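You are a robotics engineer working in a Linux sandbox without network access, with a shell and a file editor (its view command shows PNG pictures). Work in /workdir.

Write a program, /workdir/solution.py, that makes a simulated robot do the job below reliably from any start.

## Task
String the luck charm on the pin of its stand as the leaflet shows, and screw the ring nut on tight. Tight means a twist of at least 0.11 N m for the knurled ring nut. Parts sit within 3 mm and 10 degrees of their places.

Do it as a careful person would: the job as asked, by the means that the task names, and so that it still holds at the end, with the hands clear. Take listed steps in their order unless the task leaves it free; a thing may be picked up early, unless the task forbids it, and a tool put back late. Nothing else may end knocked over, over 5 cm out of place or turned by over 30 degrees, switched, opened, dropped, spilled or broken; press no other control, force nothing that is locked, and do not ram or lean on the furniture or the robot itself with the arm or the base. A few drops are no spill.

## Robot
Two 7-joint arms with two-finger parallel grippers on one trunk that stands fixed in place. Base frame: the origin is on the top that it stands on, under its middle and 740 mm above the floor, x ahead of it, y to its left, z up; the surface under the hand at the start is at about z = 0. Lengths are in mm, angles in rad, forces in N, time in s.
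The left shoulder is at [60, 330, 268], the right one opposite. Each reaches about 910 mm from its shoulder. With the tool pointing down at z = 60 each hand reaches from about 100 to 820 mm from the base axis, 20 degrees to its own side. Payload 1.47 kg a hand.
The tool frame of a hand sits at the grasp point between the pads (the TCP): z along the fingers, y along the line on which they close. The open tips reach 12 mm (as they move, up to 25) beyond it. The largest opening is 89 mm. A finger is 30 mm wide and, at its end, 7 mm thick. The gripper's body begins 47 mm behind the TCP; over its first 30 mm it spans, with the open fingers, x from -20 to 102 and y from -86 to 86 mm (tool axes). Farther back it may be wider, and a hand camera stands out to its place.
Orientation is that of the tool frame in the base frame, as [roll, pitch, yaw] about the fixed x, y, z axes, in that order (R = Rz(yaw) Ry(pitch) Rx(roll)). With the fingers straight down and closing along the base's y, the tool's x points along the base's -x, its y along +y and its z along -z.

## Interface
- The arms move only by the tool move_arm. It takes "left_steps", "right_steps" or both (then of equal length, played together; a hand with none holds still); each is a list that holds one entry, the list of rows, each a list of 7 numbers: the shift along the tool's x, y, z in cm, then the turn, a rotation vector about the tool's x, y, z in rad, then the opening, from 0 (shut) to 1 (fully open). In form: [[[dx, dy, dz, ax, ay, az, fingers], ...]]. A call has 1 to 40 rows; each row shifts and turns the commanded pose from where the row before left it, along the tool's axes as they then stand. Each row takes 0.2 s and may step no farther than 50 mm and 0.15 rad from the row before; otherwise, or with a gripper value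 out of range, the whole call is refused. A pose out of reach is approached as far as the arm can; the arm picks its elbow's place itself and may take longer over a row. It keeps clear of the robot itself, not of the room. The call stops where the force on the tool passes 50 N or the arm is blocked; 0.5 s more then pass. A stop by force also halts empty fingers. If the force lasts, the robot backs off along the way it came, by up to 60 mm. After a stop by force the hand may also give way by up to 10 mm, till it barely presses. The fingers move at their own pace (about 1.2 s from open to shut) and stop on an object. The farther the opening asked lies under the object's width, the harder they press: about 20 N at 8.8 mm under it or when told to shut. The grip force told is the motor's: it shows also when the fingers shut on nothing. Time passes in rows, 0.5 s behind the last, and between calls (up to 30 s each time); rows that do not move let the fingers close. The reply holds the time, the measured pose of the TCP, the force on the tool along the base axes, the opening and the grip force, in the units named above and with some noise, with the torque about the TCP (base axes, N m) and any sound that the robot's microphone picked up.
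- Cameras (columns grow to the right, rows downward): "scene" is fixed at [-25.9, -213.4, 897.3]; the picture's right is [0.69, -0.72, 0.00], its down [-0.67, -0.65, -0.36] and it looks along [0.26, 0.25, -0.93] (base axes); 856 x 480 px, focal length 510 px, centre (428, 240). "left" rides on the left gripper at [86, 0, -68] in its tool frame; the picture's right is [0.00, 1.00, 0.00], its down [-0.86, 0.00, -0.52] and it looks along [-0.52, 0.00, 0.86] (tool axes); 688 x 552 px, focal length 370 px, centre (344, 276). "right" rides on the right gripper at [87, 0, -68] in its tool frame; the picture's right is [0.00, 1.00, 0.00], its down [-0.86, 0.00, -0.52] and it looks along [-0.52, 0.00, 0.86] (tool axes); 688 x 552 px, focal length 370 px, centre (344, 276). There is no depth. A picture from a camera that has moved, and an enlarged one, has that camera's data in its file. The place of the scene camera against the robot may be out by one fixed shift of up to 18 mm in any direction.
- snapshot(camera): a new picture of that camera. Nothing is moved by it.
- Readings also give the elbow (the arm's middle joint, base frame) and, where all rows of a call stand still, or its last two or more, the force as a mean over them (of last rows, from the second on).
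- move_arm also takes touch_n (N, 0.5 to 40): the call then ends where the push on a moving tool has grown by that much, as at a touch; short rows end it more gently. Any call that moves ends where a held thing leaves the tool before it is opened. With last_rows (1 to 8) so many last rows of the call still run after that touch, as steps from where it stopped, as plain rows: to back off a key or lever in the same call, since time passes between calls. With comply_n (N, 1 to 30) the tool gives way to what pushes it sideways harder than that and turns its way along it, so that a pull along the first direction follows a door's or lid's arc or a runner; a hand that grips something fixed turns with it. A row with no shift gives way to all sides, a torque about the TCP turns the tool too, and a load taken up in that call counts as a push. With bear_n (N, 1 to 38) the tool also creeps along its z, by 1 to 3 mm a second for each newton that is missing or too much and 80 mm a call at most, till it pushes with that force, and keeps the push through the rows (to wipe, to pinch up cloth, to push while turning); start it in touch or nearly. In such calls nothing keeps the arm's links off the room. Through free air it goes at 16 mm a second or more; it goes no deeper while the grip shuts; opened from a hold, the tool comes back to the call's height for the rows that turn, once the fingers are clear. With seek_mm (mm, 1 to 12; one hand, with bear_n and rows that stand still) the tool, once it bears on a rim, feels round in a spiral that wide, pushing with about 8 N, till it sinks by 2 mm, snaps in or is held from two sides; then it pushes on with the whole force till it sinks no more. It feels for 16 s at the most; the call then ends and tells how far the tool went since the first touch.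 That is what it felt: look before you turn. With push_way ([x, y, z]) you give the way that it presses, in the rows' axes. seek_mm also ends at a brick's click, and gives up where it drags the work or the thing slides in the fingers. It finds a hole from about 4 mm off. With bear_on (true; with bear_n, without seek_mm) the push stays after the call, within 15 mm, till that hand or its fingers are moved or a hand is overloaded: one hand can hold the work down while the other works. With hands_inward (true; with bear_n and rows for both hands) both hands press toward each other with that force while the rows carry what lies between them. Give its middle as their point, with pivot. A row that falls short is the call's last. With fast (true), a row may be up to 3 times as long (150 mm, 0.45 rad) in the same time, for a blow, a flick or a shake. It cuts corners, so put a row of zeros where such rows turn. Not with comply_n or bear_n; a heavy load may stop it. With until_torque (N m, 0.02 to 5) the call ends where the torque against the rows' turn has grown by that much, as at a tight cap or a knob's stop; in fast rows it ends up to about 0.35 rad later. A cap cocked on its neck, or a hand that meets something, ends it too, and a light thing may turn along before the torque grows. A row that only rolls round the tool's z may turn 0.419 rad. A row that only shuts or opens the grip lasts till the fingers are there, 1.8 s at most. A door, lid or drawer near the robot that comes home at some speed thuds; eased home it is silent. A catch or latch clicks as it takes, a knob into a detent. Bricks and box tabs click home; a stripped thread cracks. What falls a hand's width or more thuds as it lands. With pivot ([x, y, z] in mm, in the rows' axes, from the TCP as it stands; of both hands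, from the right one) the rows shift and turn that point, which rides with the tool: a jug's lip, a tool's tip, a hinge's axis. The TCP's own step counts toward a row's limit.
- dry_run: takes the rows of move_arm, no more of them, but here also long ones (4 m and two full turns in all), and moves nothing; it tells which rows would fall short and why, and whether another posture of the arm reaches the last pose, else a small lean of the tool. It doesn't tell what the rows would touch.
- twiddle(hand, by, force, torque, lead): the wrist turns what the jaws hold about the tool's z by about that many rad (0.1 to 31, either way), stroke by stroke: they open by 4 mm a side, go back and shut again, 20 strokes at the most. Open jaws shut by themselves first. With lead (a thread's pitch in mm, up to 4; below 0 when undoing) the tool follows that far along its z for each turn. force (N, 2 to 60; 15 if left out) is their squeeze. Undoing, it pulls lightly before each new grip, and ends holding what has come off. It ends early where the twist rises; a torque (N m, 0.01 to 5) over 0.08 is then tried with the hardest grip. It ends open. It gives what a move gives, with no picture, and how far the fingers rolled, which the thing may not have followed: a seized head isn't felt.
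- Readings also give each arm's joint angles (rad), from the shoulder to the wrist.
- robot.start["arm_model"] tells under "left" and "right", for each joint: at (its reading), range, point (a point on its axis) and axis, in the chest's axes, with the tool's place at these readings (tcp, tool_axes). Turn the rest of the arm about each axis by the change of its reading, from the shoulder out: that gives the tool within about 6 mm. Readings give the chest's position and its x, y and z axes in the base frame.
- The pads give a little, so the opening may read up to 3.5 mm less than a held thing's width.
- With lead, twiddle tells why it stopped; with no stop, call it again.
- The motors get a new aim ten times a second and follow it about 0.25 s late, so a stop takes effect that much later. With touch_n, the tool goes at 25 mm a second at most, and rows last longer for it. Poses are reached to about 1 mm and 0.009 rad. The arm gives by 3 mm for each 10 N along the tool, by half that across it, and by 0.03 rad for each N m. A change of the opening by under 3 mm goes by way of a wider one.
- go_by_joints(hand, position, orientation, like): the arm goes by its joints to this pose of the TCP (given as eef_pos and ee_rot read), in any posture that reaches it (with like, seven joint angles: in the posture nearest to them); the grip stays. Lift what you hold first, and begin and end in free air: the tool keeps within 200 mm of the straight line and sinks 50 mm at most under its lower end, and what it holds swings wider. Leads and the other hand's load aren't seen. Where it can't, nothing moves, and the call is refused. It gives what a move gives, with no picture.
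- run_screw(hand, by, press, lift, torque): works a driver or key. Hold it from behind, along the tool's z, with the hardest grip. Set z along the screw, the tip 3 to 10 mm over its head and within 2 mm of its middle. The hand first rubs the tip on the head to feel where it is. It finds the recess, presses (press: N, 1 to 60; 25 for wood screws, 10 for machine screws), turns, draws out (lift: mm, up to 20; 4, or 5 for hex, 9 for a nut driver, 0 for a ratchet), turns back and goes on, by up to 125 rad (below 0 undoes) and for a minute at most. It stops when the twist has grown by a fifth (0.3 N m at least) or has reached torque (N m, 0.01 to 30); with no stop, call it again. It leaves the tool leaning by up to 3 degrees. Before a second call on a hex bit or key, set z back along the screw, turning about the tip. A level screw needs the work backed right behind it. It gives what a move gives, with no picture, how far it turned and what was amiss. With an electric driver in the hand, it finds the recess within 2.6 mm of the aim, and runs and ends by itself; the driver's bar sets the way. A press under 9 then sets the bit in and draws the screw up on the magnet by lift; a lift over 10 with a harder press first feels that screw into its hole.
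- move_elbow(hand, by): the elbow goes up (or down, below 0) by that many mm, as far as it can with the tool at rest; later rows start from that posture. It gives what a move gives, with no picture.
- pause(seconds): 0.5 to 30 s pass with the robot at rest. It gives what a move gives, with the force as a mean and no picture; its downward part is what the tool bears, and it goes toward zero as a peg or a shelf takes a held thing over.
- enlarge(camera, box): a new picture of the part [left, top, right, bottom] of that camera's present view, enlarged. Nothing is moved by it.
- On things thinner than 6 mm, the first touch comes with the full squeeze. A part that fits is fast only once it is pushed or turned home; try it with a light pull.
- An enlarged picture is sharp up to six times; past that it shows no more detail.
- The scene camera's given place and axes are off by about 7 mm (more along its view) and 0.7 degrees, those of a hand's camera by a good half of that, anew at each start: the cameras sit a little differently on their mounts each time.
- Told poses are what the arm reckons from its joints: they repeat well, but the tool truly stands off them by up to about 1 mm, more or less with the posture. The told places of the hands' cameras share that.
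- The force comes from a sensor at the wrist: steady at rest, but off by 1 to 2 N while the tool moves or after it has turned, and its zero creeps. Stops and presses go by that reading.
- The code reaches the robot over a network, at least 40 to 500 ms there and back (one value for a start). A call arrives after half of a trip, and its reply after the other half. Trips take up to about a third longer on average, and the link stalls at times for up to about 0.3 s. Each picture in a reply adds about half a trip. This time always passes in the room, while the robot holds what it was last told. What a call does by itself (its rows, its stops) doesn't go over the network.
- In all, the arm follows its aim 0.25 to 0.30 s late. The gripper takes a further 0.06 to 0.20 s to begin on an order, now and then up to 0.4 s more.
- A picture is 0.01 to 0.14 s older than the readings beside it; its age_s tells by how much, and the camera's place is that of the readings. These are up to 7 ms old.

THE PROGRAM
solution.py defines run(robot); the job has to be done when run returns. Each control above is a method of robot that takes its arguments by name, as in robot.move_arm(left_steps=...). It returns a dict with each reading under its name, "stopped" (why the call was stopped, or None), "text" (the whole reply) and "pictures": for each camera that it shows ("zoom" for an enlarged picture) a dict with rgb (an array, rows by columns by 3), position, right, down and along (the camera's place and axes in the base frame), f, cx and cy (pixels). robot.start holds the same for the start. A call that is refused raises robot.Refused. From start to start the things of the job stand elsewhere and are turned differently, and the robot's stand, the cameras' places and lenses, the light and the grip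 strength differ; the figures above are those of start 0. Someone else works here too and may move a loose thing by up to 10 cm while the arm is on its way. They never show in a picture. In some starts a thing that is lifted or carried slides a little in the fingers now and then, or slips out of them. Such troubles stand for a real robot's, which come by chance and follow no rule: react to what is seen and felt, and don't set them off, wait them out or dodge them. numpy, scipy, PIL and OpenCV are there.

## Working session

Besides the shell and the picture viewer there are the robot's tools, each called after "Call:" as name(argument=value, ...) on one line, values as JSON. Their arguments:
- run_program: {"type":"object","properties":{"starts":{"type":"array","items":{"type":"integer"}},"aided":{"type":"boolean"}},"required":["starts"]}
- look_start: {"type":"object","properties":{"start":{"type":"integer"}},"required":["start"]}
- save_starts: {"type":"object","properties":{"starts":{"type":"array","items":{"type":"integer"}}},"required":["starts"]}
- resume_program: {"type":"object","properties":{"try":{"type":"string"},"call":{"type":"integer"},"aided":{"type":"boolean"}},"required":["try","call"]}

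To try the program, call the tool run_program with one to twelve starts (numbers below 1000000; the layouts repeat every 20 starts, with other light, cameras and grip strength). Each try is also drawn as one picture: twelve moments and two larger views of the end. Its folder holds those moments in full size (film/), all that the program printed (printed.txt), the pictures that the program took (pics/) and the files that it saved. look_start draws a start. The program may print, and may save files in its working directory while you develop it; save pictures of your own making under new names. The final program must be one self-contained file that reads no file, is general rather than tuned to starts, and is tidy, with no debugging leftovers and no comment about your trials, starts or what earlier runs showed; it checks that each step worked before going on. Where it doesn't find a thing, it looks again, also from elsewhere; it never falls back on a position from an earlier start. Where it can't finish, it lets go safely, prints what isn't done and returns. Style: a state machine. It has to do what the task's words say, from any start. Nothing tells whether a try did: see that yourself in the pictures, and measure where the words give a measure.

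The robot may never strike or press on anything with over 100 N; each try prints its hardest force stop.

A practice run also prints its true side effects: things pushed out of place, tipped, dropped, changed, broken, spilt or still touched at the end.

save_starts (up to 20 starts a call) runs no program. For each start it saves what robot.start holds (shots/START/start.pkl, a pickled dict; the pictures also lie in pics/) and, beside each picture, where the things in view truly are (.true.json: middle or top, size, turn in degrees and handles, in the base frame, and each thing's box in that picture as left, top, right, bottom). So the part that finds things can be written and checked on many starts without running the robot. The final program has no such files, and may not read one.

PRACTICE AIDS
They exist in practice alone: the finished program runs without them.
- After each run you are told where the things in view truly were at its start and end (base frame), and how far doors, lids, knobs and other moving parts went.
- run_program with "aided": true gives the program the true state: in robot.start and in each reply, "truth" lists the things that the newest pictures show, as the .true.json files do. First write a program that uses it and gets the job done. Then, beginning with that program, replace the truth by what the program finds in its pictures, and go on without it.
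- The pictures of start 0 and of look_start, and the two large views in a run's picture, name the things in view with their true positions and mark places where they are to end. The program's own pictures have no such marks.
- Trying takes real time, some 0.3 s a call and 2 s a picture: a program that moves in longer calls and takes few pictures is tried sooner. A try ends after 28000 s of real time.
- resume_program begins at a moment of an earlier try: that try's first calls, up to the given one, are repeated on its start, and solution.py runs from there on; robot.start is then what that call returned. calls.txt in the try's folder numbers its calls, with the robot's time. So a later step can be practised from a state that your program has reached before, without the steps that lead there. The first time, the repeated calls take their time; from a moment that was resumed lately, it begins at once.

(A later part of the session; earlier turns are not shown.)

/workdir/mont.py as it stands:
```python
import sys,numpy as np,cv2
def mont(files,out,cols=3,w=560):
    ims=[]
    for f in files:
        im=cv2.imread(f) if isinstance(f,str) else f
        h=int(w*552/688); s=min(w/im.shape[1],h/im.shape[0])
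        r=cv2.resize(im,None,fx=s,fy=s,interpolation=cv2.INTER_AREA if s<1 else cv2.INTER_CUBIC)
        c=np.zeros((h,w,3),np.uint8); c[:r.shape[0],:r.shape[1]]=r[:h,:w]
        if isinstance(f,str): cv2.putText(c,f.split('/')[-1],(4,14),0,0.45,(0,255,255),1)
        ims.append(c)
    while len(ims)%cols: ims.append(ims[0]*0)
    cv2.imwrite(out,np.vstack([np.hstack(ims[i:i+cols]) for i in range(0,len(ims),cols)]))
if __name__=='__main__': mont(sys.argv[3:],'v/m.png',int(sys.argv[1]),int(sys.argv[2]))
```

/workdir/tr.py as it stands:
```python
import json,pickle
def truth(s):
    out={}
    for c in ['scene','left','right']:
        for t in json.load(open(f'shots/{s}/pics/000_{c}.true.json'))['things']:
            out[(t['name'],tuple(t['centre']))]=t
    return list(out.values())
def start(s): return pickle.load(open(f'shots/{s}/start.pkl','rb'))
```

```bash
cd /workdir; cat runs/003*/printed.txt
```

```text
left [300. 350. 300.] [299.9, 349.8, 299.8] [-3.14, 0.0, -3.14] None 2.3 [] [0.59, -0.955, -0.421, 2.491, -0.339, 1.56, -2.801]
right [245. -15. 290.] [244.4, -14.8, 289.8] [-3.138, 0.0, -2.543] None 4.6 [] [1.714, -0.464, -0.553, 2.234, -0.248, 1.318, -2.468]
raw [0 0 0] [ 0.14 -0.39 -0.3 ] [-0.004  0.002 -0.   ] [0.0, -0.1, -0.1] 88.7 5.8 None
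raw [0 0 0] [-0.08 -0.06 -0.  ] [0. 0. 0.] [0.1, -0.2, -0.2] 88.7 6.9 None
raw [0 0 0] [0.08 0.06 0.  ] [0. 0. 0.] [0.0, -0.5, -0.1] 88.7 8.0 None
raw [0 0 0] [0. 0. 0.] [0. 0. 0.] [0.0, -0.4, -0.2] 88.7 9.1 None
raw [0.3 0.  0. ] [-0.08 -0.06 -0.  ] [0. 0. 0.] [0.0, -0.3, -0.1] 88.7 10.2 None
raw [0.3 0.  0. ] [ 0.92 -0.1   0.  ] [0. 0. 0.] [0.0, -0.3, -0.2] 88.7 11.3 None
raw [0.3 0.  0. ] [-0.08 -0.06 -0.  ] [-0.    -0.     0.002] [0.0, -0.3, -0.1] 88.7 12.4 None
raw [0.3 0.  0. ] [ 0.   0.  -0.1] [0. 0. 0.] [0.0, -0.4, -0.1] 88.7 13.5 None
raw [0.3 0.  0. ] [ 1.08 -0.35  0.3 ] [ 0.     0.    -0.002] [0.0, -0.4, 0.1] 88.7 14.6 None
raw [-0.3  0.   0. ] [-0.95  0.32  0.1 ] [-0.    -0.     0.002] [0.1, -0.3, -0.2] 88.7 15.6 None
raw [-0.3  0.   0. ] [-0.  -0.   0.1] [0. 0. 0.] [0.1, 0.0, -0.2] 88.7 16.7 None
raw [-0.3  0.   0. ] [ 0.   0.  -0.1] [0. 0. 0.] [-0.1, -0.3, -0.2] 88.7 17.8 None
raw [-0.3  0.   0. ] [0. 0. 0.] [0. 0. 0.] [-0.1, -0.3, 0.0] 88.7 18.9 None
raw [-0.3  0.   0. ] [-1.22  0.02 -0.  ] [0. 0. 0.] [0.0, -0.1, -0.1] 88.7 20.0 None
raw [0. 1. 0.] [ 0.43  1.14 -0.2 ] [ 0.     0.    -0.002] [0.0, -0.2, 0.0] 88.7 21.2 None
raw [0. 1. 0.] [0.15 1.19 0.3 ] [0. 0. 0.] [0.1, -0.1, -0.4] 88.7 22.3 None
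raw [0. 1. 0.] [ 0.05  1.   -0.2 ] [0. 0. 0.] [-0.1, 0.0, -0.1] 88.7 23.3 None
raw [0. 1. 0.] [0.05 0.64 0.3 ] [0. 0. 0.] [0.1, 0.0, -0.1] 88.7 24.4 None
raw [ 0. -1.  0.] [-0.4 -1.  -0.3] [-0.    -0.     0.002] [-0.1, -0.1, -0.1] 88.7 25.5 None
raw [ 0. -1.  0.] [ 0.17 -0.97  0.3 ] [0. 0. 0.] [0.0, -0.3, 0.2] 88.7 26.6 None
raw [ 0. -1.  0.] [-0.16 -1.19 -0.  ] [0. 0. 0.] [0.0, -0.1, -0.2] 88.7 27.7 None
raw [ 0. -1.  0.] [-0.08 -0.78  0.1 ] [0. 0. 0.] [0.1, -0.1, -0.3] 88.7 28.9 None
raw [0. 0. 3.] [-0.06  0.08  3.3 ] [ 0.002 -0.     0.   ] [-0.1, 0.0, -0.1] 88.7 30.0 None
raw [0. 0. 3.] [ 0.02 -0.22  2.9 ] [0. 0. 0.] [0.0, -0.1, -0.3] 88.7 31.1 None
raw [0. 0. 3.] [-0.14  0.03  2.5 ] [-0.002  0.    -0.   ] [0.2, -0.4, -0.3] 88.7 32.2 None
raw [0. 0. 3.] [-0.2   0.11  3.4 ] [0. 0. 0.] [0.1, -0.2, -0.2] 88.7 33.3 None
raw [  0   0 -10] [  0.52  -0.38 -10.4 ] [ 0.    -0.002 -0.   ] [0.0, -0.2, -0.3] 88.7 34.4 None
raw [  0   0 -10] [ 0.2  -0.11 -9.5 ] [ 0.     0.002 -0.002] [-0.4, -0.6, -0.2] 88.7 35.5 None
raw [  0   0 -10] [  0.13   0.2  -10.3 ] [-0.    -0.     0.002] [-0.3, 0.5, -0.2] 88.7 36.5 None
raw [ 0.  0. 10.] [-0.54 -0.48 10.5 ] [0. 0. 0.] [-0.3, -0.4, -0.3] 88.7 39.4 None
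raw [ 0.  0. 10.] [-0.16  0.74  9.1 ] [0. 0. 0.] [0.0, 0.0, 0.2] 88.7 42.2 None
raw [ 0.  0. 10.] [-0.07 -0.28 10.3 ] [0. 0. 0.] [0.0, 0.1, 0.0] 88.7 45.1 None
raw [  0   0 -30] [ 1.14e+00  2.00e-02 -2.99e+01] [ 0.    -0.002 -0.002] [0.0, -0.3, 0.2] 88.7 46.2 None
raw [0 0 0] [-0.11 -0.2   0.3 ] [-0.     0.002  0.002] [0.1, 0.0, 0.0] 88.7 47.7 None
raw [ 0  0 30] [-0.67  0.54 29.7 ] [0. 0. 0.] [-0.6, 0.1, -0.1] 88.7 48.9 None
raw [0 0 0] [ 0.06 -0.08  0.1 ] [0. 0. 0.] [-0.2, -0.4, 0.0] 88.7 50.4 None
raw [  0   0 -30] [  0.11   0.29 -30.1 ] [ 0.    -0.002 -0.002] [0.3, -0.2, 0.3] 88.7 51.5 None
raw [0 0 0] [-0.06  0.08  0.1 ] [-0.     0.002  0.002] [-0.2, -0.1, -0.1] 88.7 53.0 None
raw [ 0  0 30] [ 0.22 -0.43 29.8 ] [0. 0. 0.] [0.1, -0.3, 0.0] 88.7 54.2 None
raw [0 0 0] [ 0.28 -0.05 -0.1 ] [ 0.     0.    -0.002] [0.3, 0.0, 0.0] 88.7 55.7 None
every row is in reach dict_keys(['stopped', 'text', 'every row is in reach', 'truth', 'pictures'])
every row is in reach
every row is in reach
right [245. -15. 257.] [245.6, -14.4, 256.8] [-3.14, -0.002, -2.545] None 58.1 [] [1.721, -0.449, -0.588, 2.314, -0.258, 1.223, -2.468]
[ 8.81140236e+01 -7.32401392e-02 -6.77238768e+01] [-0.51838152  0.00174972  0.85516325] [ 2.25280023e-03  1.00001432e+00 -7.88169511e-04]
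right [282.14010267  10.4089113  257.        ] [282.2, 10.3, 256.8] [3.142, 0.003, -2.54] None 60.9 [] [1.738, -0.302, -0.674, 2.197, -0.202, 1.187, -2.578]
[ 87.9704651    0.33869681 -67.56435861] [-5.19660207e-01  7.67457542e-04  8.54362581e-01] [ 1.41659444e-03  9.99958720e-01 -1.11578039e-04]
right [228.4932877  -26.29284947 247.        ] [227.8, -27.2, 246.5] [-3.14, 0.003, -2.54] None 63.8 [] [1.719, -0.522, -0.559, 2.398, -0.29, 1.21, -2.416]
[ 8.71387337e+01  5.19077814e-02 -6.83618928e+01] [-0.51606445  0.00097254  0.85655158] [2.00249633e-03 9.99995600e-01 1.35378593e-06]
right [245. -15. 257.] [245.7, -14.1, 257.6] [-3.138, 0.0, 2.543] None 67.9 [] [1.497, -0.398, -0.401, 2.313, -0.162, 1.206, -1.36]
[ 87.16683522  -1.11267537 -68.19644266] [-0.51754902  0.00189853  0.8556987 ] [ 2.04779748e-03  1.00002341e+00 -8.92735743e-04]
right [245. -15. 257.] [244.8, -15.1, 257.2] [3.138, 0.007, -1.344] None 74.0 [] [2.623, -1.201, -1.009, 2.234, -0.925, 1.735, -3.06]
[ 86.70130162   1.37733355 -68.40407334] [-0.5140112  -0.00136375  0.8577197 ] [6.57688048e-04 9.99957391e-01 1.88785942e-03]
right [215.78457107 -21.81606284 277.        ] [215.9, -22.2, 277.7] [-3.137, -0.003, -1.337] None 76.7 [] [2.625, -1.162, -0.932, 2.246, -0.852, 1.754, -3.012]
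[ 86.93152371   1.12027358 -67.74537012] [-0.51619503  0.00198875  0.85655517] [ 0.00144741  1.00004904 -0.00138852]
dict_keys(['stopped', 'text', '4.91 times; it has an f, cx and cy of its own', 'truth', 'pictures'])
right [ 245. -150.  280.] [244.3, -150.0, 279.6] [3.138, 0.398, 3.135] None 82.0 [] [1.88, -1.192, -0.452, 2.667, -0.815, 1.66, -1.485]
raw [0. 0. 0.] [-0.21  0.   -0.24] [ 0.0016  0.     -0.0009] [0.2, 0.1, 0.2] 52.8 83.7 None
raw [0. 0. 0.] [0. 0. 0.] [0. 0. 0.] [-0.1, 0.0, 0.2] 36.9 85.7 None
raw [0. 0. 0.] [0. 0. 0.] [0. 0. 0.] [0.0, -0.1, 0.2] 22.0 87.8 None
raw [0 0 0] [ 0.04 -0.    0.09] [0. 0. 0.] [0.0, 0.0, 0.3] 0.0 89.8 None
```

```bash
cd /workdir; P=runs/003_start0/pics; python3 mont.py 3 560 $(ls $P/*right.png | sed -n '2p;6p;8,11p')
```

```text
(no output)
```

View /workdir/v/m.png

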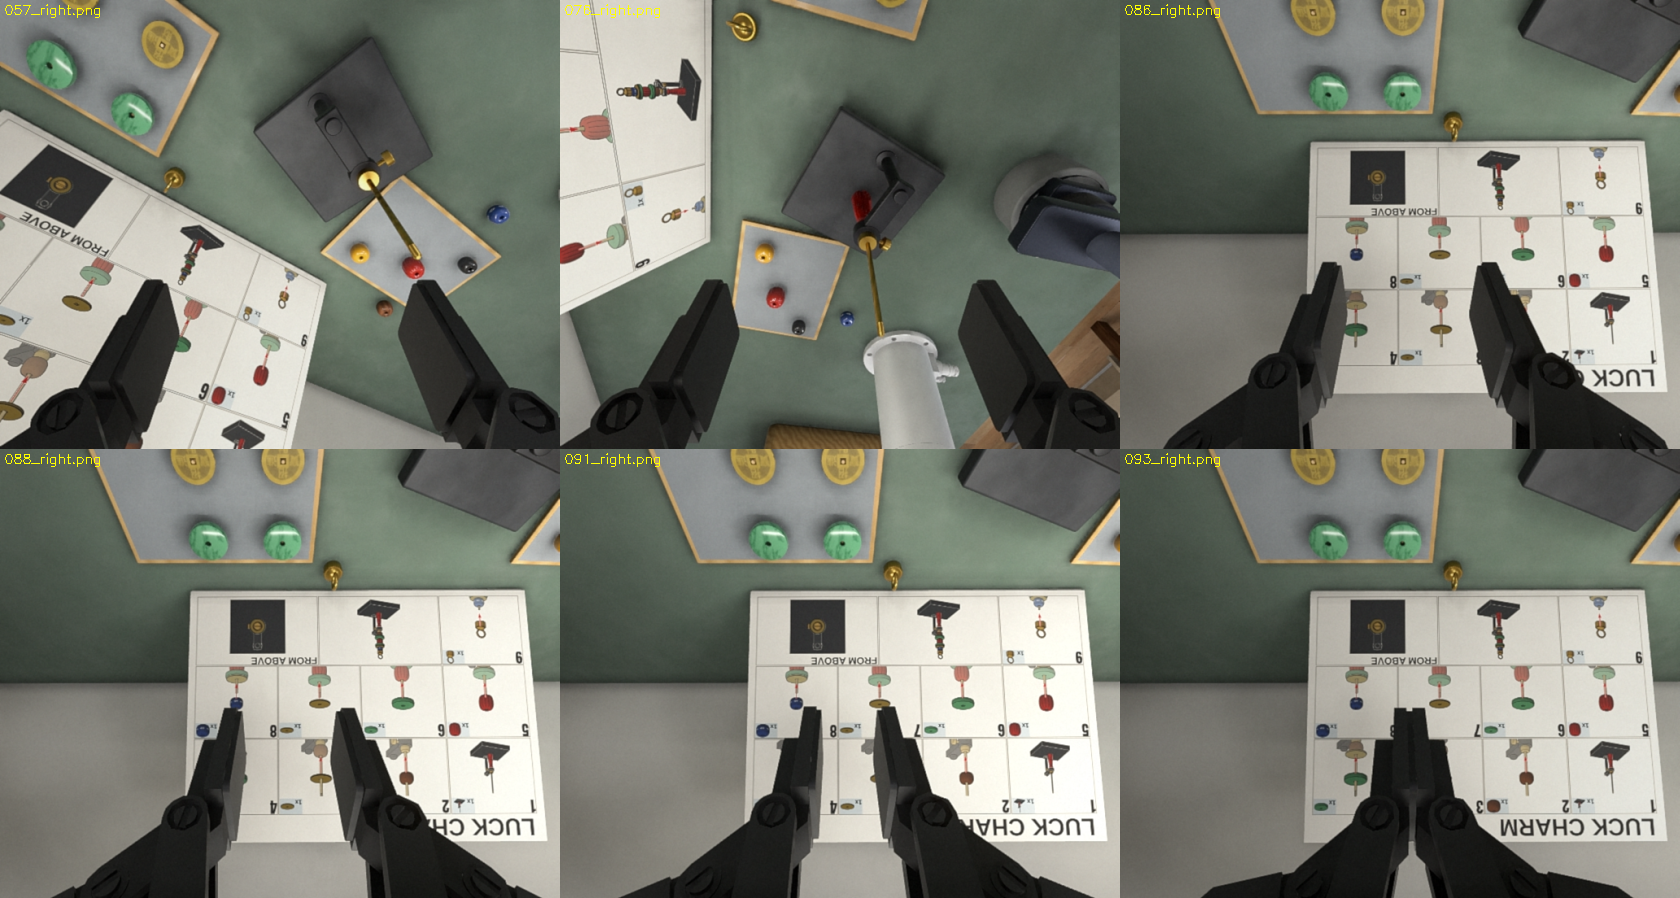

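```bash
cd /workdir; python3 -c "
from tr import *
from mont import *
from scipy.spatial.transform import Rotation as Ro
np.set_printoptions(precision=2,suppress=True)
ims=[]
for s in range(20):
    d=start(s); h=['left','right'][s%2]
    p=d['pictures'][h]
    R=Ro.from_euler('xyz',d[h+'_ee_rot']).as_matrix()
    print(s,h,R.T@(p['position']-d[h+'_eef_pos']),R.T@p['along'],p['f'],p['rgb'].shape,d['chest position'],d['arm_model'][h]['point'][0],d[h+'_ee_rot'],d[h+'_joint angles'])
    ims.append(p['rgb'][...,::-1].copy())
mont(ims,'v/m.png',5,360)
"; python3 -c "import torch" ; python3 -c "import sklearn"; python3 -c "import matplotlib"
```

```text
0 left [ 87.4    0.31 -67.4 ] [-0.52  0.    0.86] 369.6 (552, 688, 3) [-0.2, -0.1, 268.0] [60.0, 330.0, 0.0] [3.142, 0.0, -3.14] [0.838, -0.265, -0.168, 1.958, -0.044, 1.445, -2.457]
1 right [ 86.     0.61 -68.1 ] [-0.52  0.    0.86] 369.6 (552, 688, 3) [-0.2, -0.0, 268.2] [60.0, -330.0, 0.0] [3.142, 0.0, 3.142] [-1.208, -0.365, 0.782, 2.192, 0.271, 1.227, 2.588]
2 left [ 85.94  -0.22 -67.83] [-0.52 -0.    0.86] 369.6 (552, 688, 3) [-0.1, -0.0, 268.0] [60.0, 330.0, 0.0] [3.141, -0.002, -3.14] [0.688, -0.215, -0.239, 2.178, -0.054, 1.173, -2.665]
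3 right [ 84.76   0.86 -67.67] [-0.52 -0.    0.86] 369.6 (552, 688, 3) [0.1, 0.1, 268.1] [60.0, -330.0, 0.0] [-3.142, 0.002, -3.14] [1.234, -0.857, -0.703, 2.265, -0.511, 1.593, -2.428]
4 left [ 87.33   0.08 -67.33] [-0.52 -0.    0.86] 369.6 (552, 688, 3) [-0.1, -0.1, 268.0] [60.0, 330.0, 0.0] [3.141, -0.002, 3.142] [0.686, -0.248, -0.243, 2.101, -0.061, 1.283, -2.674]
5 right [ 85.2   -0.42 -68.  ] [-0.52 -0.    0.86] 369.6 (552, 688, 3) [0.0, -0.1, 267.9] [60.0, -330.0, 0.0] [-3.142, 0.0, 3.141] [-1.002, -0.789, 0.501, 2.541, 0.358, 1.34, 2.423]
6 left [ 86.1    0.74 -67.5 ] [-0.52  0.    0.86] 369.6 (552, 688, 3) [-0.1, -0.1, 267.8] [60.0, 330.0, 0.0] [-3.142, 0.0, -3.138] [1.066, -0.452, -0.398, 2.061, -0.169, 1.501, -2.421]
7 right [ 86.9    1.58 -67.9 ] [-0.52 -0.    0.86] 369.6 (552, 688, 3) [-0.1, -0.0, 268.0] [60.0, -330.0, 0.0] [-3.142, 0.0, -3.141] [-1.08, -0.422, 0.454, 2.194, 0.185, 1.335, 2.435]
8 left [ 87.3   -0.09 -67.6 ] [-0.52 -0.    0.86] 369.6 (552, 688, 3) [-0.0, -0.0, 268.2] [60.0, 330.0, 0.0] [3.142, 0.0, -3.14] [0.698, -0.187, -0.009, 2.049, -0.002, 1.279, -2.45]
9 right [ 86.74   1.43 -67.63] [-0.52  0.    0.86] 369.6 (552, 688, 3) [0.2, 0.0, 267.9] [60.0, -330.0, 0.0] [3.142, -0.002, 3.14] [0.838, -0.288, -0.18, 2.04, -0.051, 1.388, -2.464]
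10 left [ 86.4    0.48 -67.5 ] [-0.52 -0.    0.85] 369.6 (552, 688, 3) [0.0, 0.1, 267.7] [60.0, 330.0, 0.0] [-3.142, 0.0, 3.141] [0.567, -0.173, 0.122, 1.967, 0.021, 1.346, -2.459]
11 right [ 87.06   1.02 -68.17] [-0.52  0.    0.86] 369.6 (552, 688, 3) [0.2, 0.1, 268.0] [60.0, -330.0, 0.0] [3.142, 0.002, -3.141] [-0.911, -0.663, 0.449, 2.297, 0.272, 1.461, 2.562]
12 left [ 86.     0.01 -67.5 ] [-0.52 -0.    0.86] 369.6 (552, 688, 3) [-0.0, 0.0, 267.8] [60.0, 330.0, 0.0] [3.142, 0.0, 3.142] [0.806, -0.195, -0.106, 2.018, -0.021, 1.318, -2.436]
13 right [ 86.3    1.33 -68.2 ] [-0.52  0.    0.86] 369.6 (552, 688, 3) [0.0, -0.0, 268.0] [60.0, -330.0, 0.0] [-3.14, 0.0, -3.14] [-0.939, -0.628, 0.707, 2.349, 0.405, 1.318, 2.702]
14 left [ 86.2    0.96 -67.8 ] [-0.52 -0.    0.86] 369.6 (552, 688, 3) [0.0, 0.0, 267.8] [60.0, 330.0, 0.0] [-3.142, 0.0, 3.142] [0.408, -0.147, 0.284, 1.871, 0.042, 1.412, -2.457]
15 right [ 87.83   0.68 -67.79] [-0.52 -0.    0.86] 369.6 (552, 688, 3) [-0.0, 0.0, 268.0] [60.0, -330.0, 0.0] [3.141, 0.001, 3.142] [-0.913, -0.668, 0.442, 2.171, 0.269, 1.588, 2.59]
16 left [ 86.9   0.5 -67.8] [-0.52  0.    0.85] 369.6 (552, 688, 3) [-0.2, 0.2, 268.0] [60.0, 330.0, 0.0] [-3.141, 0.0, 3.142] [-0.447, -0.197, 0.335, 2.136, 0.068, 1.19, 2.998]
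17 right [ 85.24  -0.58 -67.93] [-0.52  0.    0.86] 369.6 (552, 688, 3) [-0.0, -0.0, 268.0] [60.0, -330.0, 0.0] [-3.141, -0.002, 3.14] [0.372, -0.061, 0.068, 1.936, 0.005, 1.269, -2.702]
18 left [ 86.8    0.51 -67.8 ] [-0.52  0.    0.86] 369.6 (552, 688, 3) [-0.0, -0.0, 267.9] [60.0, 330.0, 0.0] [3.142, 0.0, -3.14] [0.702, -0.201, -0.229, 2.051, -0.047, 1.286, -2.649]
19 right [ 86.46   1.47 -68.13] [-0.52  0.    0.86] 369.6 (552, 688, 3) [-0.0, -0.2, 267.9] [60.0, -330.0, 0.0] [-3.141, 0.005, -3.138] [1.248, -0.813, -0.7, 2.218, -0.489, 1.595, -2.436]Traceback (most recent call last):
  File "<string>", line 1, in <module>
    import torch
ModuleNotFoundError: No module named 'torch'
Traceback (most recent call last):
  File "<string>", line 1, in <module>
    import sklearn
ModuleNotFoundError: No module named 'sklearn'
Traceback (most recent call last):
  File "<string>", line 1, in <module>
    import matplotlib
ModuleNotFoundError: No module named 'matplotlib'
```

View /workdir/v/m.png

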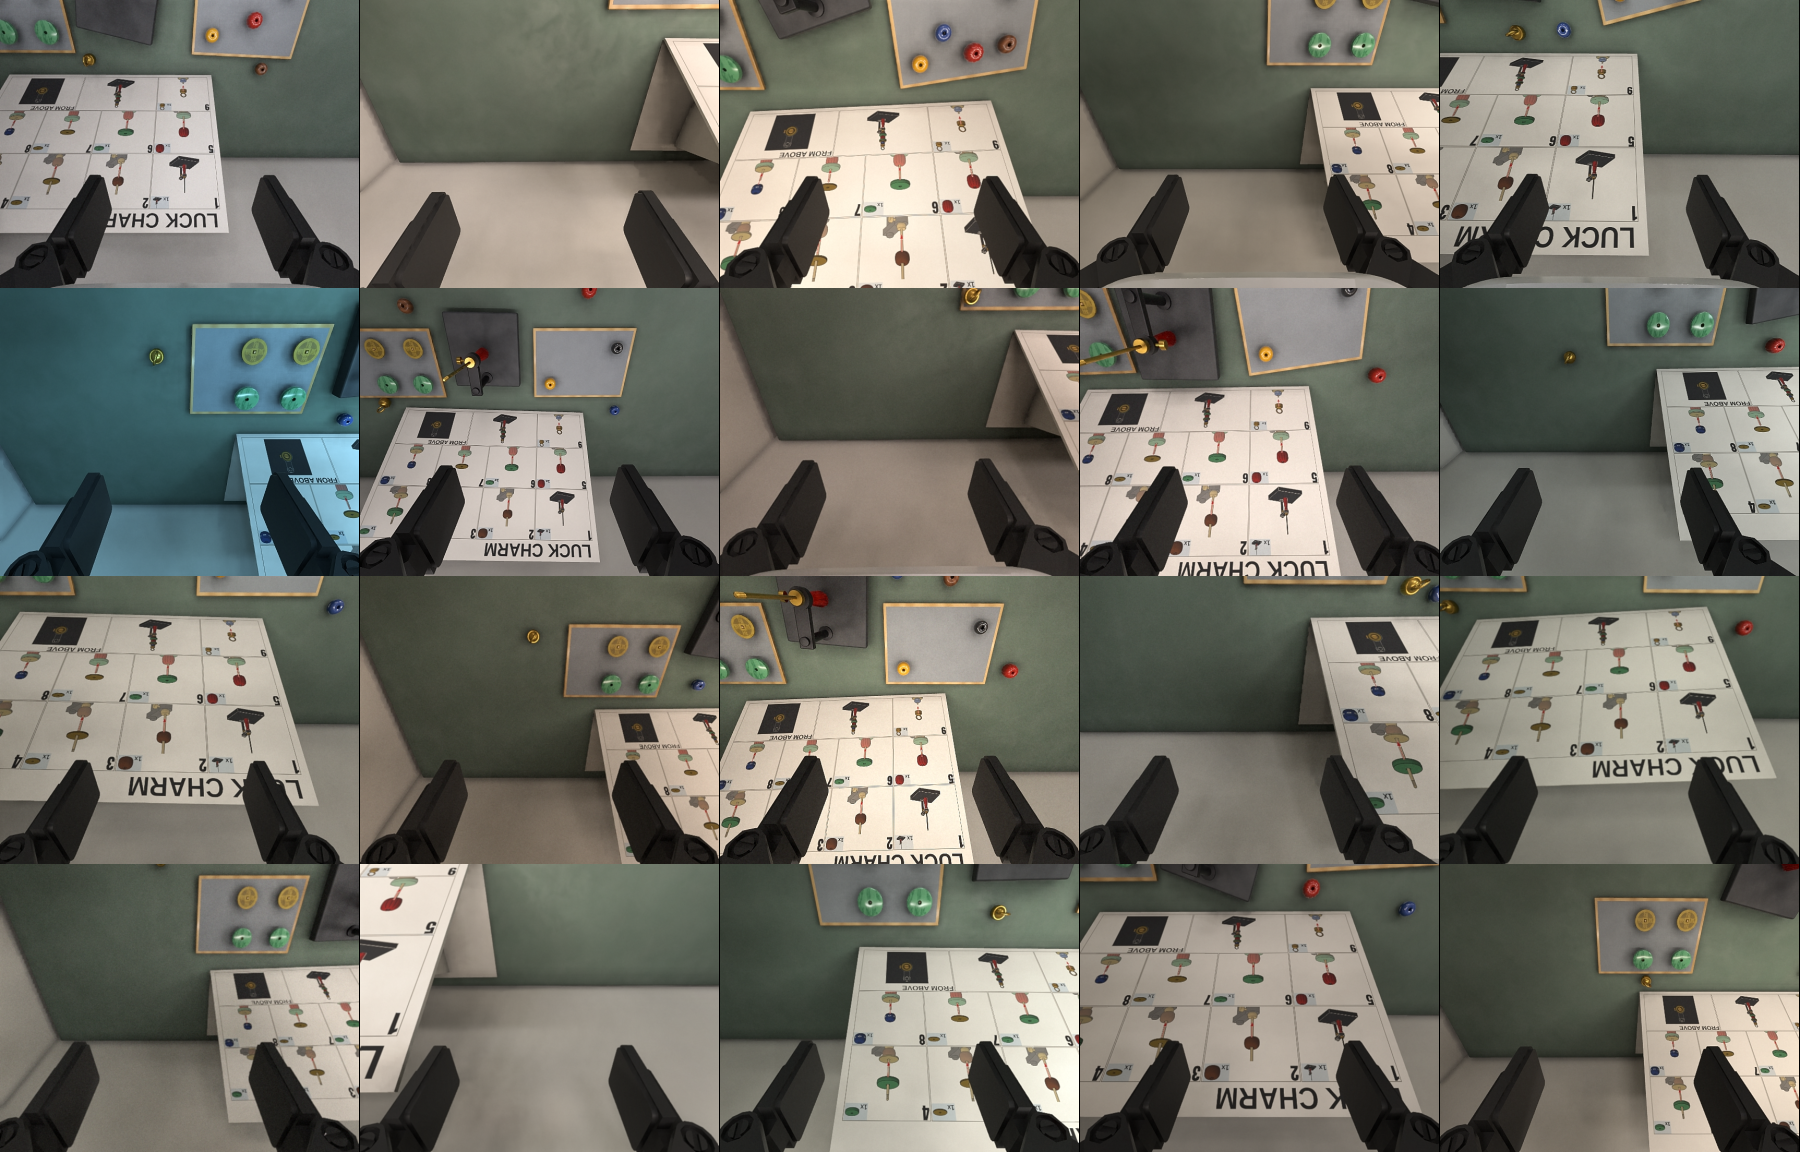

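```bash
cd /workdir; cat > explib.py <<'E'
import numpy as np, pickle
from scipy.spatial.transform import Rotation as Ro
def pose(r,h): return np.array(r[h+'_eef_pos'],float), Ro.from_euler('xyz',r[h+'_ee_rot']).as_matrix()
def down(yaw,tilt=0): return Ro.from_euler('z',yaw).as_matrix()@np.diag([-1.,1,-1])@Ro.from_euler('y',tilt).as_matrix()
SG={'left':1,'right':-1}
def az(h,p): return np.arctan2(p[1]-330*SG[h],p[0]-60)
def wrap(a): return (a+np.pi)%(2*np.pi)-np.pi
class B:
    def __init__(s,robot): s.robot=robot; s.r=robot.start; s.g={'left':1,'right':1}; s.T={}; s.note(robot.start); s.log=[]
    def note(s,r):
        n={}
        for t in r.get('truth',[]): n.setdefault(t['name'],[]).append(t)
        s.T.update(n)
    def go(s,h,p,yaw=None,tilt=0,g=None,step=40,**k):
        p0,R0=pose(s.r,h); p=np.array(p,float)
        y0=np.arctan2(-R0[0,1],R0[1,1]); t0=np.arctan2(R0[2,0],-R0[2,2])
        if yaw is None: yaw=y0
        if g is not None: s.g[h]=g
        j7=s.r[h+'_joint angles'][6]+az(h,p)-az(h,p0)
        dy=wrap(yaw-y0); dy=min([dy,dy+2*np.pi,dy-2*np.pi],key=lambda d:abs(j7-d)+0.05*abs(d))
        n=int(max(1,np.ceil(np.linalg.norm(p-p0)/step),np.ceil(np.hypot(dy,tilt-t0)/0.135)))
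        rows=[];Rc=R0
        for i in range(1,n+1):
            Rn=down(y0+dy*i/n,t0+(tilt-t0)*i/n)
            rows.append([*(Rc.T@(p-p0)/n/10),*Ro.from_matrix(Rc.T@Rn).as_rotvec(),s.g[h]]); Rc=Rn
        if not k: rows+=[[0]*6+[s.g[h]]]*2
        for i in range(0,len(rows),40):
            s.r=s.robot.move_arm(**{h+'_steps':[[list(map(float,r)) for r in rows[i:i+40]]]},**k)
            if s.r['stopped']: break
        print(h,p.round(1),round(yaw,2),s.r[h+'_eef_pos'],s.r['stopped'],s.r['clock'],s.r[h+'_ft_force'],s.r[h+'_width'],s.r[h+'_joint angles'])
        return s.r
    def grip(s,h,w):
        s.g[h]=w/88.7; s.r=s.robot.move_arm(**{h+'_steps':[[[0]*6+[s.g[h]]]]})
        print('grip',w,s.r[h+'_width'],s.r[h+'_grip_force'],s.r[h+'_ft_force'],s.r['stopped'],[l for l in s.r['text'].split('\n') if 'sound' in l or 'heard' in l])
    def snap(s,h,tag):
        r=s.robot.snapshot(camera=h); s.note(r); p=r['pictures'][h]
        s.log.append(dict(p,tag=tag,hand=h,truth=r.get('truth'),tool=pose(s.r,h) if h!='scene' else None)); return p
    def zoom(s,h,p,c,half,tag):
        d=c-p['position']; u=p['cx']+p['f']*d@p['right']/(d@p['along']); v=p['cy']+p['f']*d@p['down']/(d@p['along'])
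        hh=half*552/688; u=np.clip(u,half,688-half); v=np.clip(v,hh,552-hh)
        r=s.robot.enlarge(camera=h,box=[int(u-half),int(v-hh),int(u+half),int(v+hh)]); s.note(r)
        s.log.append(dict(r['pictures']['zoom'],tag=tag,hand=h,truth=r.get('truth'),tool=pose(s.r,h)))
    def save(s): pickle.dump(s.log,open('log.pkl','wb'))
E
cat explib.py > solution.py; cat >> solution.py <<'E'
def run(robot):
    b=B(robot)
    for h in SG:
        p=pose(b.r,h)[0]; b.go(h,[p[0]-20,p[1],360])
    for h in SG: b.go(h,[300,420*SG[h],360],-0.3*SG[h],0.25)
    for h in SG:
        g=SG[h]
        b.snap(h,'survey')
        b.go(h,[320,200*g,360],0.1*g,0.25); b.snap(h,'survey')
        b.go(h,[300,0*g,360],0*g,0.0); b.snap(h,'survey')
        b.go(h,[330,40*g,340],0.6*g,-0.2); b.snap(h,'survey')
        st=np.array(b.T['stringing stand'][0]['centre'])
        b.go(h,[st[0],st[1],330],az(h,st)+0.6*g); b.snap(h,'survey')
        for yaw,off in [(0.6,(0,0,90)),(0.6,(0,0,38)),(0.6,(0,25,50)),(0.6,(0,-25,50)),(0.6,(-30,0,38)),(0.6,(20,0,60)),(1.6,(0,0,45)),(2.6,(0,0,45)),(2.6,(0,0,90))]:
            st=np.array(b.T['stringing stand'][0]['centre']); tip=np.array([st[0],st[1],212.])
            yaw=az(h,st)+yaw*g
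            b.go(h,tip+Ro.from_euler('z',yaw).apply(off),yaw)
            p=b.snap(h,'pin')
            b.zoom(h,p,tip,86,'pinzoom')
        b.go(h,[st[0],st[1],360])
        b.go(h,[300,420*SG[h],360],-0.3*SG[h],0.25)
    b.go('left',[300,150,330],0.0,g=0.5); b.go('right',[300,-200,400],1.57,-1.0); b.snap('right','hand')
    b.go('left',[300,150,330],1.57,g=0.5); b.snap('right','hand')
    b.save()
E
```

```text
(no output)
```

Call:
run_program(starts=[1,5,14], aided=true)

```text
start 1: the program ran to its end; ended at 104 s after 88 calls; force stops 0; side effects: none; picture: runs/004_start1/film.png
truly, at the start (base frame, mm): stringing stand middle [210.0, -61.0, 106.0], turned -95.0 degrees; rosewood bead middle [332.0, -105.0, 9.0], turned 30.0 degrees; large brass coin middle [235.0, -200.0, 19.0], turned -90.0 degrees; jade disc middle [305.0, -200.0, 23.0], turned -90.0 degrees; lacquer bead middle [264.0, 266.0, 13.0], turned -35.0 degrees; jade disc middle [305.0, -275.0, 23.0], turned -90.0 degrees; large brass coin middle [235.0, -275.0, 19.0], turned -90.0 degrees; porcelain bead middle [272.0, 121.0, 17.0], turned -115.0 degrees; knurled ring nut middle [162.0, -214.0, 19.0], turned -85.0 degrees; luck charm leaflet middle [474.0, -68.0, 133.0], turned -91.0 degrees; amber bead middle [307.0, 82.0, 18.0], turned -89.0 degrees; bead board middle [270.0, 146.0, 4.0], turned -89.0 degrees; coin board middle [270.0, -265.0, 11.0], turned -90.0 degrees; onyx bead middle [234.0, 210.0, 17.0], turned -89.0 degrees
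truly, at the end (base frame, mm): stringing stand middle [210.0, -61.0, 106.0], turned -95.0 degrees; rosewood bead middle [332.0, -105.0, 9.0], turned 30.0 degrees; large brass coin middle [235.0, -200.0, 19.0], turned -90.0 degrees; jade disc middle [305.0, -200.0, 23.0], turned -90.0 degrees; lacquer bead middle [264.0, 266.0, 13.0], turned -35.0 degrees; jade disc middle [305.0, -275.0, 23.0], turned -90.0 degrees; large brass coin middle [235.0, -275.0, 19.0], turned -90.0 degrees; porcelain bead middle [272.0, 121.0, 17.0], turned -115.0 degrees; knurled ring nut middle [162.0, -214.0, 19.0], turned -85.0 degrees; onyx bead middle [234.0, 210.0, 17.0], turned -89.0 degrees; bead board middle [270.0, 146.0, 4.0], turned -89.0 degrees; luck charm leaflet middle [474.0, -68.0, 133.0], turned -91.0 degrees; amber bead middle [307.0, 82.0, 18.0], turned -89.0 degrees; coin board middle [270.0, -265.0, 11.0], turned -90.0 degrees
, -0.6] 88.7 [3.061, -1.765, -0.183, 2.082, -0.229, 2.939, -2.473]
right [ 320. -200.  360.] -0.1 [320.2, -200.0, 360.2] None 52.7 [0.3, -0.2, -0.1] 88.7 [0.7, -0.454, -0.248, 2.058, 0.026, 1.735, -2.553]
right [300.   0. 360.] 0 [299.8, -0.1, 361.2] None 55.6 [0.1, -0.1, 0.0] 88.7 [0.846, -0.236, 0.079, 1.908, 0.026, 1.468, -2.218]
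right [330. -40. 340.] -0.6 [330.8, -40.2, 340.0] None 58.3 [0.8, 0.2, -0.2] 88.7 [0.74, -0.304, 0.168, 2.042, -0.155, 1.381, -1.614]
right [210. -61. 330.] 0.46 [209.8, -61.1, 330.0] None 61.6 [-0.3, -0.1, 0.0] 88.7 [1.028, -0.579, 0.026, 2.272, 0.012, 1.454, -2.553]
right [210. -61. 302.] 0.46 [209.4, -60.9, 302.2] None 63.5 [0.0, -0.1, 0.1] 88.7 [1.03, -0.588, 0.024, 2.358, 0.016, 1.374, -2.555]
right [210. -61. 250.] 0.46 [209.8, -60.5, 249.4] None 66.1 [-0.4, 0.1, 0.1] 88.7 [1.031, -0.576, 0.024, 2.499, 0.017, 1.218, -2.555]
right [198.9 -38.6 262. ] 0.46 [199.7, -38.8, 262.6] None 68.5 [-0.3, -0.1, 0.3] 88.7 [1.052, -0.536, 0.058, 2.435, 0.033, 1.234, -2.52]
right [221.1 -83.4 262. ] 0.46 [219.7, -83.0, 261.7] None 71.1 [-0.1, -0.1, 0.1] 88.7 [1.012, -0.635, -0.009, 2.505, -0.012, 1.274, -2.594]
right [183.1 -74.4 250. ] 0.46 [184.2, -74.6, 250.5] None 73.5 [0.0, -0.1, 0.3] 88.7 [1.052, -0.672, 0.052, 2.557, 0.037, 1.258, -2.52]
right [227.9 -52.1 272. ] 0.46 [228.2, -52.1, 271.4] None 76.1 [-0.5, -0.2, -0.1] 88.7 [1.025, -0.522, 0.0, 2.4, 0.002, 1.265, -2.578]
right [210. -61. 257.] -0.54 [209.6, -60.6, 257.6] None 79.8 [0.7, 0.0, -0.2] 88.7 [0.829, -0.595, 0.192, 2.482, 0.113, 1.246, -1.651]
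right [210. -61. 257.] -1.54 [209.8, -61.6, 256.7] None 83.6 [1.8, 0.7, -0.6] 88.7 [0.611, -0.63, 0.368, 2.478, 0.222, 1.269, -0.763]
right [210. -61. 302.] -1.54 [209.6, -61.0, 302.7] None 86.2 [1.6, 0.4, -0.8] 88.7 [0.606, -0.639, 0.342, 2.356, 0.206, 1.393, -0.752]
right [210. -61. 360.] -1.54 [210.3, -61.1, 359.5] None 88.8 [1.6, 0.9, -0.4] 88.7 [0.595, -0.607, 0.321, 2.175, 0.18, 1.553, -0.744]
right [ 300. -420.  360.] 0.3 [299.8, -420.4, 360.2] None 96.6 [0.5, 0.7, -0.3] 88.7 [-1.199, -0.761, 0.609, 2.143, 0.192, 1.787, 2.114]
left [300. 150. 330.] 0.0 [282.4, 295.8, 352.4] None 98.2 [-1.1, 0.2, -0.6] 44.4 [3.063, -1.766, -0.183, 2.08, -0.225, 2.939, -2.473]
right [ 300. -200.  400.] 1.57 [300.7, -200.1, 399.8] None 102.2 [1.4, -0.5, 0.1] 88.7 [-0.49, -0.784, 0.07, 2.456, 0.972, 1.88, 1.229]
left [300. 150. 330.] 1.57 [282.3, 295.8, 352.4] None 103.8 [-0.7, 0.3, -0.7] 44.4 [3.063, -1.766, -0.183, 2.08, -0.225, 2.939, -2.473]

start 5: the program ran to its end; ended at 124 s after 87 calls; force stops 0; side effects: none; picture: runs/004_start5/film.png
truly, at the start (base frame, mm): stringing stand middle [281.0, -116.0, 106.0], turned -84.0 degrees; rosewood bead middle [349.0, 73.0, 17.0], turned 74.0 degrees; large brass coin middle [285.0, -250.0, 19.0], turned -90.0 degrees; jade disc middle [355.0, -250.0, 23.0], turned -90.0 degrees; lacquer bead middle [338.0, 250.0, 13.0], turned 165.0 degrees; jade disc middle [355.0, -325.0, 23.0], turned -90.0 degrees; large brass coin middle [285.0, -325.0, 19.0], turned -90.0 degrees; porcelain bead middle [401.0, -135.0, 9.0], turned -41.0 degrees; knurled ring nut middle [293.0, -467.0, 19.0], turned 163.0 degrees; luck charm leaflet middle [530.0, -115.0, 133.0], turned -90.0 degrees; amber bead middle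 [337.0, 24.0, 18.0], turned -85.0 degrees; coin board middle [320.0, -315.0, 11.0], turned -90.0 degrees; bead board middle [297.0, 86.0, 4.0], turned -85.0 degrees; onyx bead middle [257.0, 148.0, 17.0], turned -85.0 degrees
truly, at the end (base frame, mm): stringing stand middle [281.0, -116.0, 106.0], turned -84.0 degrees; rosewood bead middle [349.0, 73.0, 17.0], turned 74.0 degrees; large brass coin middle [285.0, -250.0, 19.0], turned -90.0 degrees; jade disc middle [355.0, -250.0, 23.0], turned -90.0 degrees; lacquer bead middle [338.0, 250.0, 13.0], turned 165.0 degrees; jade disc middle [355.0, -325.0, 23.0], turned -90.0 degrees; large brass coin middle [285.0, -325.0, 19.0], turned -90.0 degrees; porcelain bead middle [401.0, -135.0, 9.0], turned -41.0 degrees; knurled ring nut middle [293.0, -467.0, 19.0], turned 163.0 degrees; onyx bead middle [257.0, 148.0, 17.0], turned -85.0 degrees; bead board middle [297.0, 86.0, 4.0], turned -85.0 degrees; amber bead middle [337.0, 24.0, 18.0], turned -85.0 degrees; luck charm leaflet middle [530.0, -115.0, 133.0], turned -90.0 degrees; coin board middle [320.0, -315.0, 11.0], turned -90.0 degrees
. -200.  360.] -0.1 [320.3, -200.2, 359.8] None 65.6 [-0.2, -0.3, 0.0] 88.9 [1.36, -0.634, -0.686, 2.054, -0.19, 1.763, -2.255]
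right [300.   0. 360.] 0 [299.8, -0.0, 360.1] None 68.7 [-0.2, -0.1, -0.1] 88.9 [1.503, -0.269, -0.473, 1.908, -0.124, 1.473, -2.086]
right [330. -40. 340.] -0.6 [330.2, -40.2, 340.1] None 71.6 [0.1, -0.3, 0.2] 88.9 [1.396, -0.318, -0.384, 2.025, -0.316, 1.433, -1.466]
right [ 281. -116.  330.] 0.17 [280.9, -116.3, 330.0] None 74.7 [0.0, -0.2, -0.2] 88.9 [1.511, -0.702, -0.513, 2.26, -0.321, 1.522, -2.189]
right [ 281. -116.  302.] 0.17 [281.1, -115.7, 301.9] None 76.8 [-0.1, -0.1, 0.1] 88.9 [1.52, -0.716, -0.543, 2.34, -0.347, 1.45, -2.175]
right [ 281. -116.  250.] 0.17 [281.4, -116.3, 250.1] None 79.7 [0.0, -0.1, -0.1] 88.9 [1.492, -0.719, -0.583, 2.489, -0.384, 1.297, -2.166]
right [276.8 -91.4 262. ] 0.17 [276.3, -90.8, 261.6] None 82.3 [0.0, -0.1, -0.1] 88.9 [1.538, -0.641, -0.56, 2.419, -0.344, 1.304, -2.145]
right [ 285.2 -140.6  262. ] 0.17 [285.1, -140.8, 261.7] None 85.2 [-0.1, 0.1, -0.1] 88.9 [1.466, -0.789, -0.583, 2.482, -0.408, 1.377, -2.197]
right [ 251.4 -121.1  250. ] 0.17 [252.0, -120.8, 250.3] None 88.1 [0.0, -0.1, 0.0] 88.9 [1.487, -0.787, -0.515, 2.541, -0.367, 1.337, -2.115]
right [ 300.7 -112.6  272. ] 0.17 [301.2, -112.8, 272.3] None 91.0 [-0.3, -0.2, -0.2] 88.9 [1.506, -0.661, -0.606, 2.382, -0.367, 1.346, -2.22]
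right [ 281. -116.  257.] -0.83 [280.3, -115.2, 257.1] None 95.0 [0.2, -0.1, -0.1] 88.9 [1.251, -0.641, -0.389, 2.48, -0.241, 1.271, -1.304]
right [ 281. -116.  257.] -1.83 [281.2, -116.7, 256.5] None 99.1 [0.1, -0.1, 0.0] 88.9 [1.019, -0.602, -0.209, 2.487, -0.122, 1.246, -0.422]
right [ 281. -116.  302.] -1.83 [281.1, -116.0, 302.1] None 101.9 [0.1, -0.4, 0.0] 88.9 [1.045, -0.604, -0.209, 2.356, -0.12, 1.382, -0.415]
right [ 281. -116.  360.] -1.83 [280.8, -115.8, 360.2] None 104.7 [0.4, -0.2, -0.1] 88.9 [1.042, -0.581, -0.188, 2.176, -0.103, 1.539, -0.422]
right [ 300. -420.  360.] 0.3 [299.5, -419.9, 358.0] None 112.2 [0.1, -0.1, -0.1] 88.9 [-0.426, -0.571, 0.133, 2.159, -0.072, 1.752, 2.517]
left [300. 150. 330.] 0.0 [300.3, 149.6, 329.7] None 115.0 [-0.1, 0.1, -0.3] 44.1 [-0.745, 1.41, 2.429, 2.176, -0.859, 2.119, -1.428]
right [ 300. -200.  400.] 1.57 [300.8, -200.0, 400.5] None 119.1 [0.3, -0.5, 0.2] 88.9 [0.295, -0.89, -0.389, 2.508, 0.702, 1.473, 1.539]
left [300. 150. 330.] 1.57 [300.8, 149.8, 329.6] None 123.4 [0.1, 1.6, -0.8] 44.1 [-1.112, 1.098, 2.389, 2.222, -0.675, 1.819, -0.129]

start 14: the program ran to its end; ended at 120 s after 88 calls; force stops 0; side effects: none; picture: runs/004_start14/film.png
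truly, at the start (base frame, mm): stringing stand middle [172.0, -1.0, 106.0], turned -91.0 degrees; rosewood bead middle [126.0, 136.0, 9.0], turned 171.0 degrees; large brass coin middle [185.0, -150.0, 19.0], turned -90.0 degrees; jade disc middle [255.0, -150.0, 23.0], turned -90.0 degrees; lacquer bead middle [344.0, 273.0, 13.0], turned 102.0 degrees; jade disc middle [255.0, -225.0, 23.0], turned -90.0 degrees; large brass coin middle [185.0, -225.0, 19.0], turned -90.0 degrees; knurled ring nut middle [313.0, -258.0, 19.0], turned 126.0 degrees; luck charm leaflet middle [418.0, -4.0, 133.0], turned -87.0 degrees; bead board middle [220.0, 185.0, 4.0], turned -90.0 degrees
truly, at the end (base frame, mm): stringing stand middle [172.0, -1.0, 106.0], turned -91.0 degrees; rosewood bead middle [126.0, 136.0, 9.0], turned 171.0 degrees; large brass coin middle [185.0, -150.0, 19.0], turned -90.0 degrees; jade disc middle [255.0, -150.0, 23.0], turned -90.0 degrees; lacquer bead middle [344.0, 273.0, 13.0], turned 102.0 degrees; jade disc middle [255.0, -225.0, 23.0], turned -90.0 degrees; large brass coin middle [185.0, -225.0, 19.0], turned -90.0 degrees; porcelain bead middle [237.0, 168.0, 17.0], turned 132.0 degrees; knurled ring nut middle [313.0, -258.0, 19.0], turned 126.0 degrees; amber bead middle [255.0, 120.0, 18.0], turned -90.0 degrees; luck charm leaflet middle [418.0, -4.0, 133.0], turned -87.0 degrees; bead board middle [220.0, 185.0, 4.0], turned -90.0 degrees; onyx bead middle [185.0, 250.0, 17.0], turned -90.0 degrees; coin board middle [220.0, -215.0, 11.0], turned -90.0 degrees
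m was blocked; the commanded pose is now the measured one 51.2 [0.3, 0.1, -0.7] 88.7 [-1.361, -0.908, 0.698, 2.135, 0.319, 1.88, 2.072]
right [300.   0. 360.] 0 [300.1, 0.4, 360.1] None 63.5 [0.1, -0.1, 0.0] 88.7 [0.639, -0.241, 0.26, 1.904, 0.065, 1.471, -2.257]
right [330. -40. 340.] -0.6 [329.9, -40.6, 340.2] None 66.7 [0.5, 0.6, -0.4] 88.7 [0.531, -0.321, 0.342, 2.044, -0.094, 1.377, -1.667]
right [172.  -1. 330.] 0.64 [171.8, -1.2, 330.0] None 70.9 [-0.1, -0.4, 0.2] 88.7 [0.892, -0.468, 0.274, 2.176, 0.124, 1.419, -2.669]
right [172.  -1. 302.] 0.64 [172.1, -1.5, 301.9] None 73.3 [-0.3, -0.5, 0.1] 88.7 [0.895, -0.471, 0.279, 2.258, 0.129, 1.34, -2.67]
right [172.  -1. 250.] 0.64 [172.2, -1.2, 249.7] None 76.6 [-0.2, -0.4, 0.4] 88.7 [0.902, -0.449, 0.295, 2.391, 0.136, 1.19, -2.66]
right [157.  19. 262.] 0.64 [157.2, 18.9, 262.0] None 79.7 [-0.3, -0.5, 0.4] 88.7 [0.918, -0.414, 0.333, 2.323, 0.138, 1.21, -2.611]
right [187. -21. 262.] 0.64 [186.8, -21.2, 261.9] None 82.9 [-0.3, -0.1, 0.3] 88.7 [0.892, -0.499, 0.243, 2.396, 0.122, 1.237, -2.714]
right [148. -19. 250.] 0.64 [147.4, -18.8, 250.7] None 86.2 [-0.3, -0.4, 0.4] 88.7 [0.941, -0.545, 0.3, 2.454, 0.164, 1.22, -2.644]
right [188.  11. 272.] 0.64 [188.4, 10.9, 271.9] None 89.5 [-0.5, -0.4, 0.3] 88.7 [0.895, -0.401, 0.272, 2.293, 0.108, 1.234, -2.676]
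right [172.  -1. 257.] -0.36 [171.9, -0.7, 257.0] None 93.9 [0.2, -0.1, -0.3] 88.7 [0.714, -0.483, 0.45, 2.368, 0.218, 1.227, -1.737]
right [172.  -1. 257.] -1.36 [172.2, -1.1, 256.4] None 98.5 [0.6, 0.6, -1.2] 88.7 [0.504, -0.553, 0.616, 2.37, 0.33, 1.25, -0.845]
right [172.  -1. 302.] -1.36 [171.4, -1.0, 302.4] None 101.9 [0.7, 0.7, -1.2] 88.7 [0.501, -0.555, 0.583, 2.243, 0.297, 1.388, -0.831]
right [172.  -1. 360.] -1.36 [172.4, -1.3, 359.9] None 105.2 [0.4, 0.6, -1.2] 88.7 [0.494, -0.534, 0.541, 2.073, 0.271, 1.539, -0.824]
right [ 300. -420.  360.] 0.3 [299.4, -419.4, 360.9] None 113.6 [0.5, 0.2, -0.5] 88.7 [-1.332, -0.84, 0.663, 2.142, 0.255, 1.813, 2.019]
left [300. 150. 330.] 0.0 [286.1, 171.5, 346.4] None 115.4 [0.0, 0.7, -0.4] 44.8 [3.039, -1.707, -0.389, 2.059, -0.86, 2.731, -3.061]
right [ 300. -200.  400.] 1.57 [299.0, -400.3, 362.4] stopped in row 3 (right hand): the arm was blocked; the commanded pose is now the measured one 117.0 [0.5, 0.4, -0.7] 88.7 [-1.257, -0.906, 0.59, 2.192, 0.321, 1.799, 1.929]
left [300. 150. 330.] 1.57 [286.1, 171.6, 346.4] None 118.9 [0.0, 0.9, -0.4] 44.8 [3.039, -1.707, -0.389, 2.059, -0.86, 2.731, -3.061]
```

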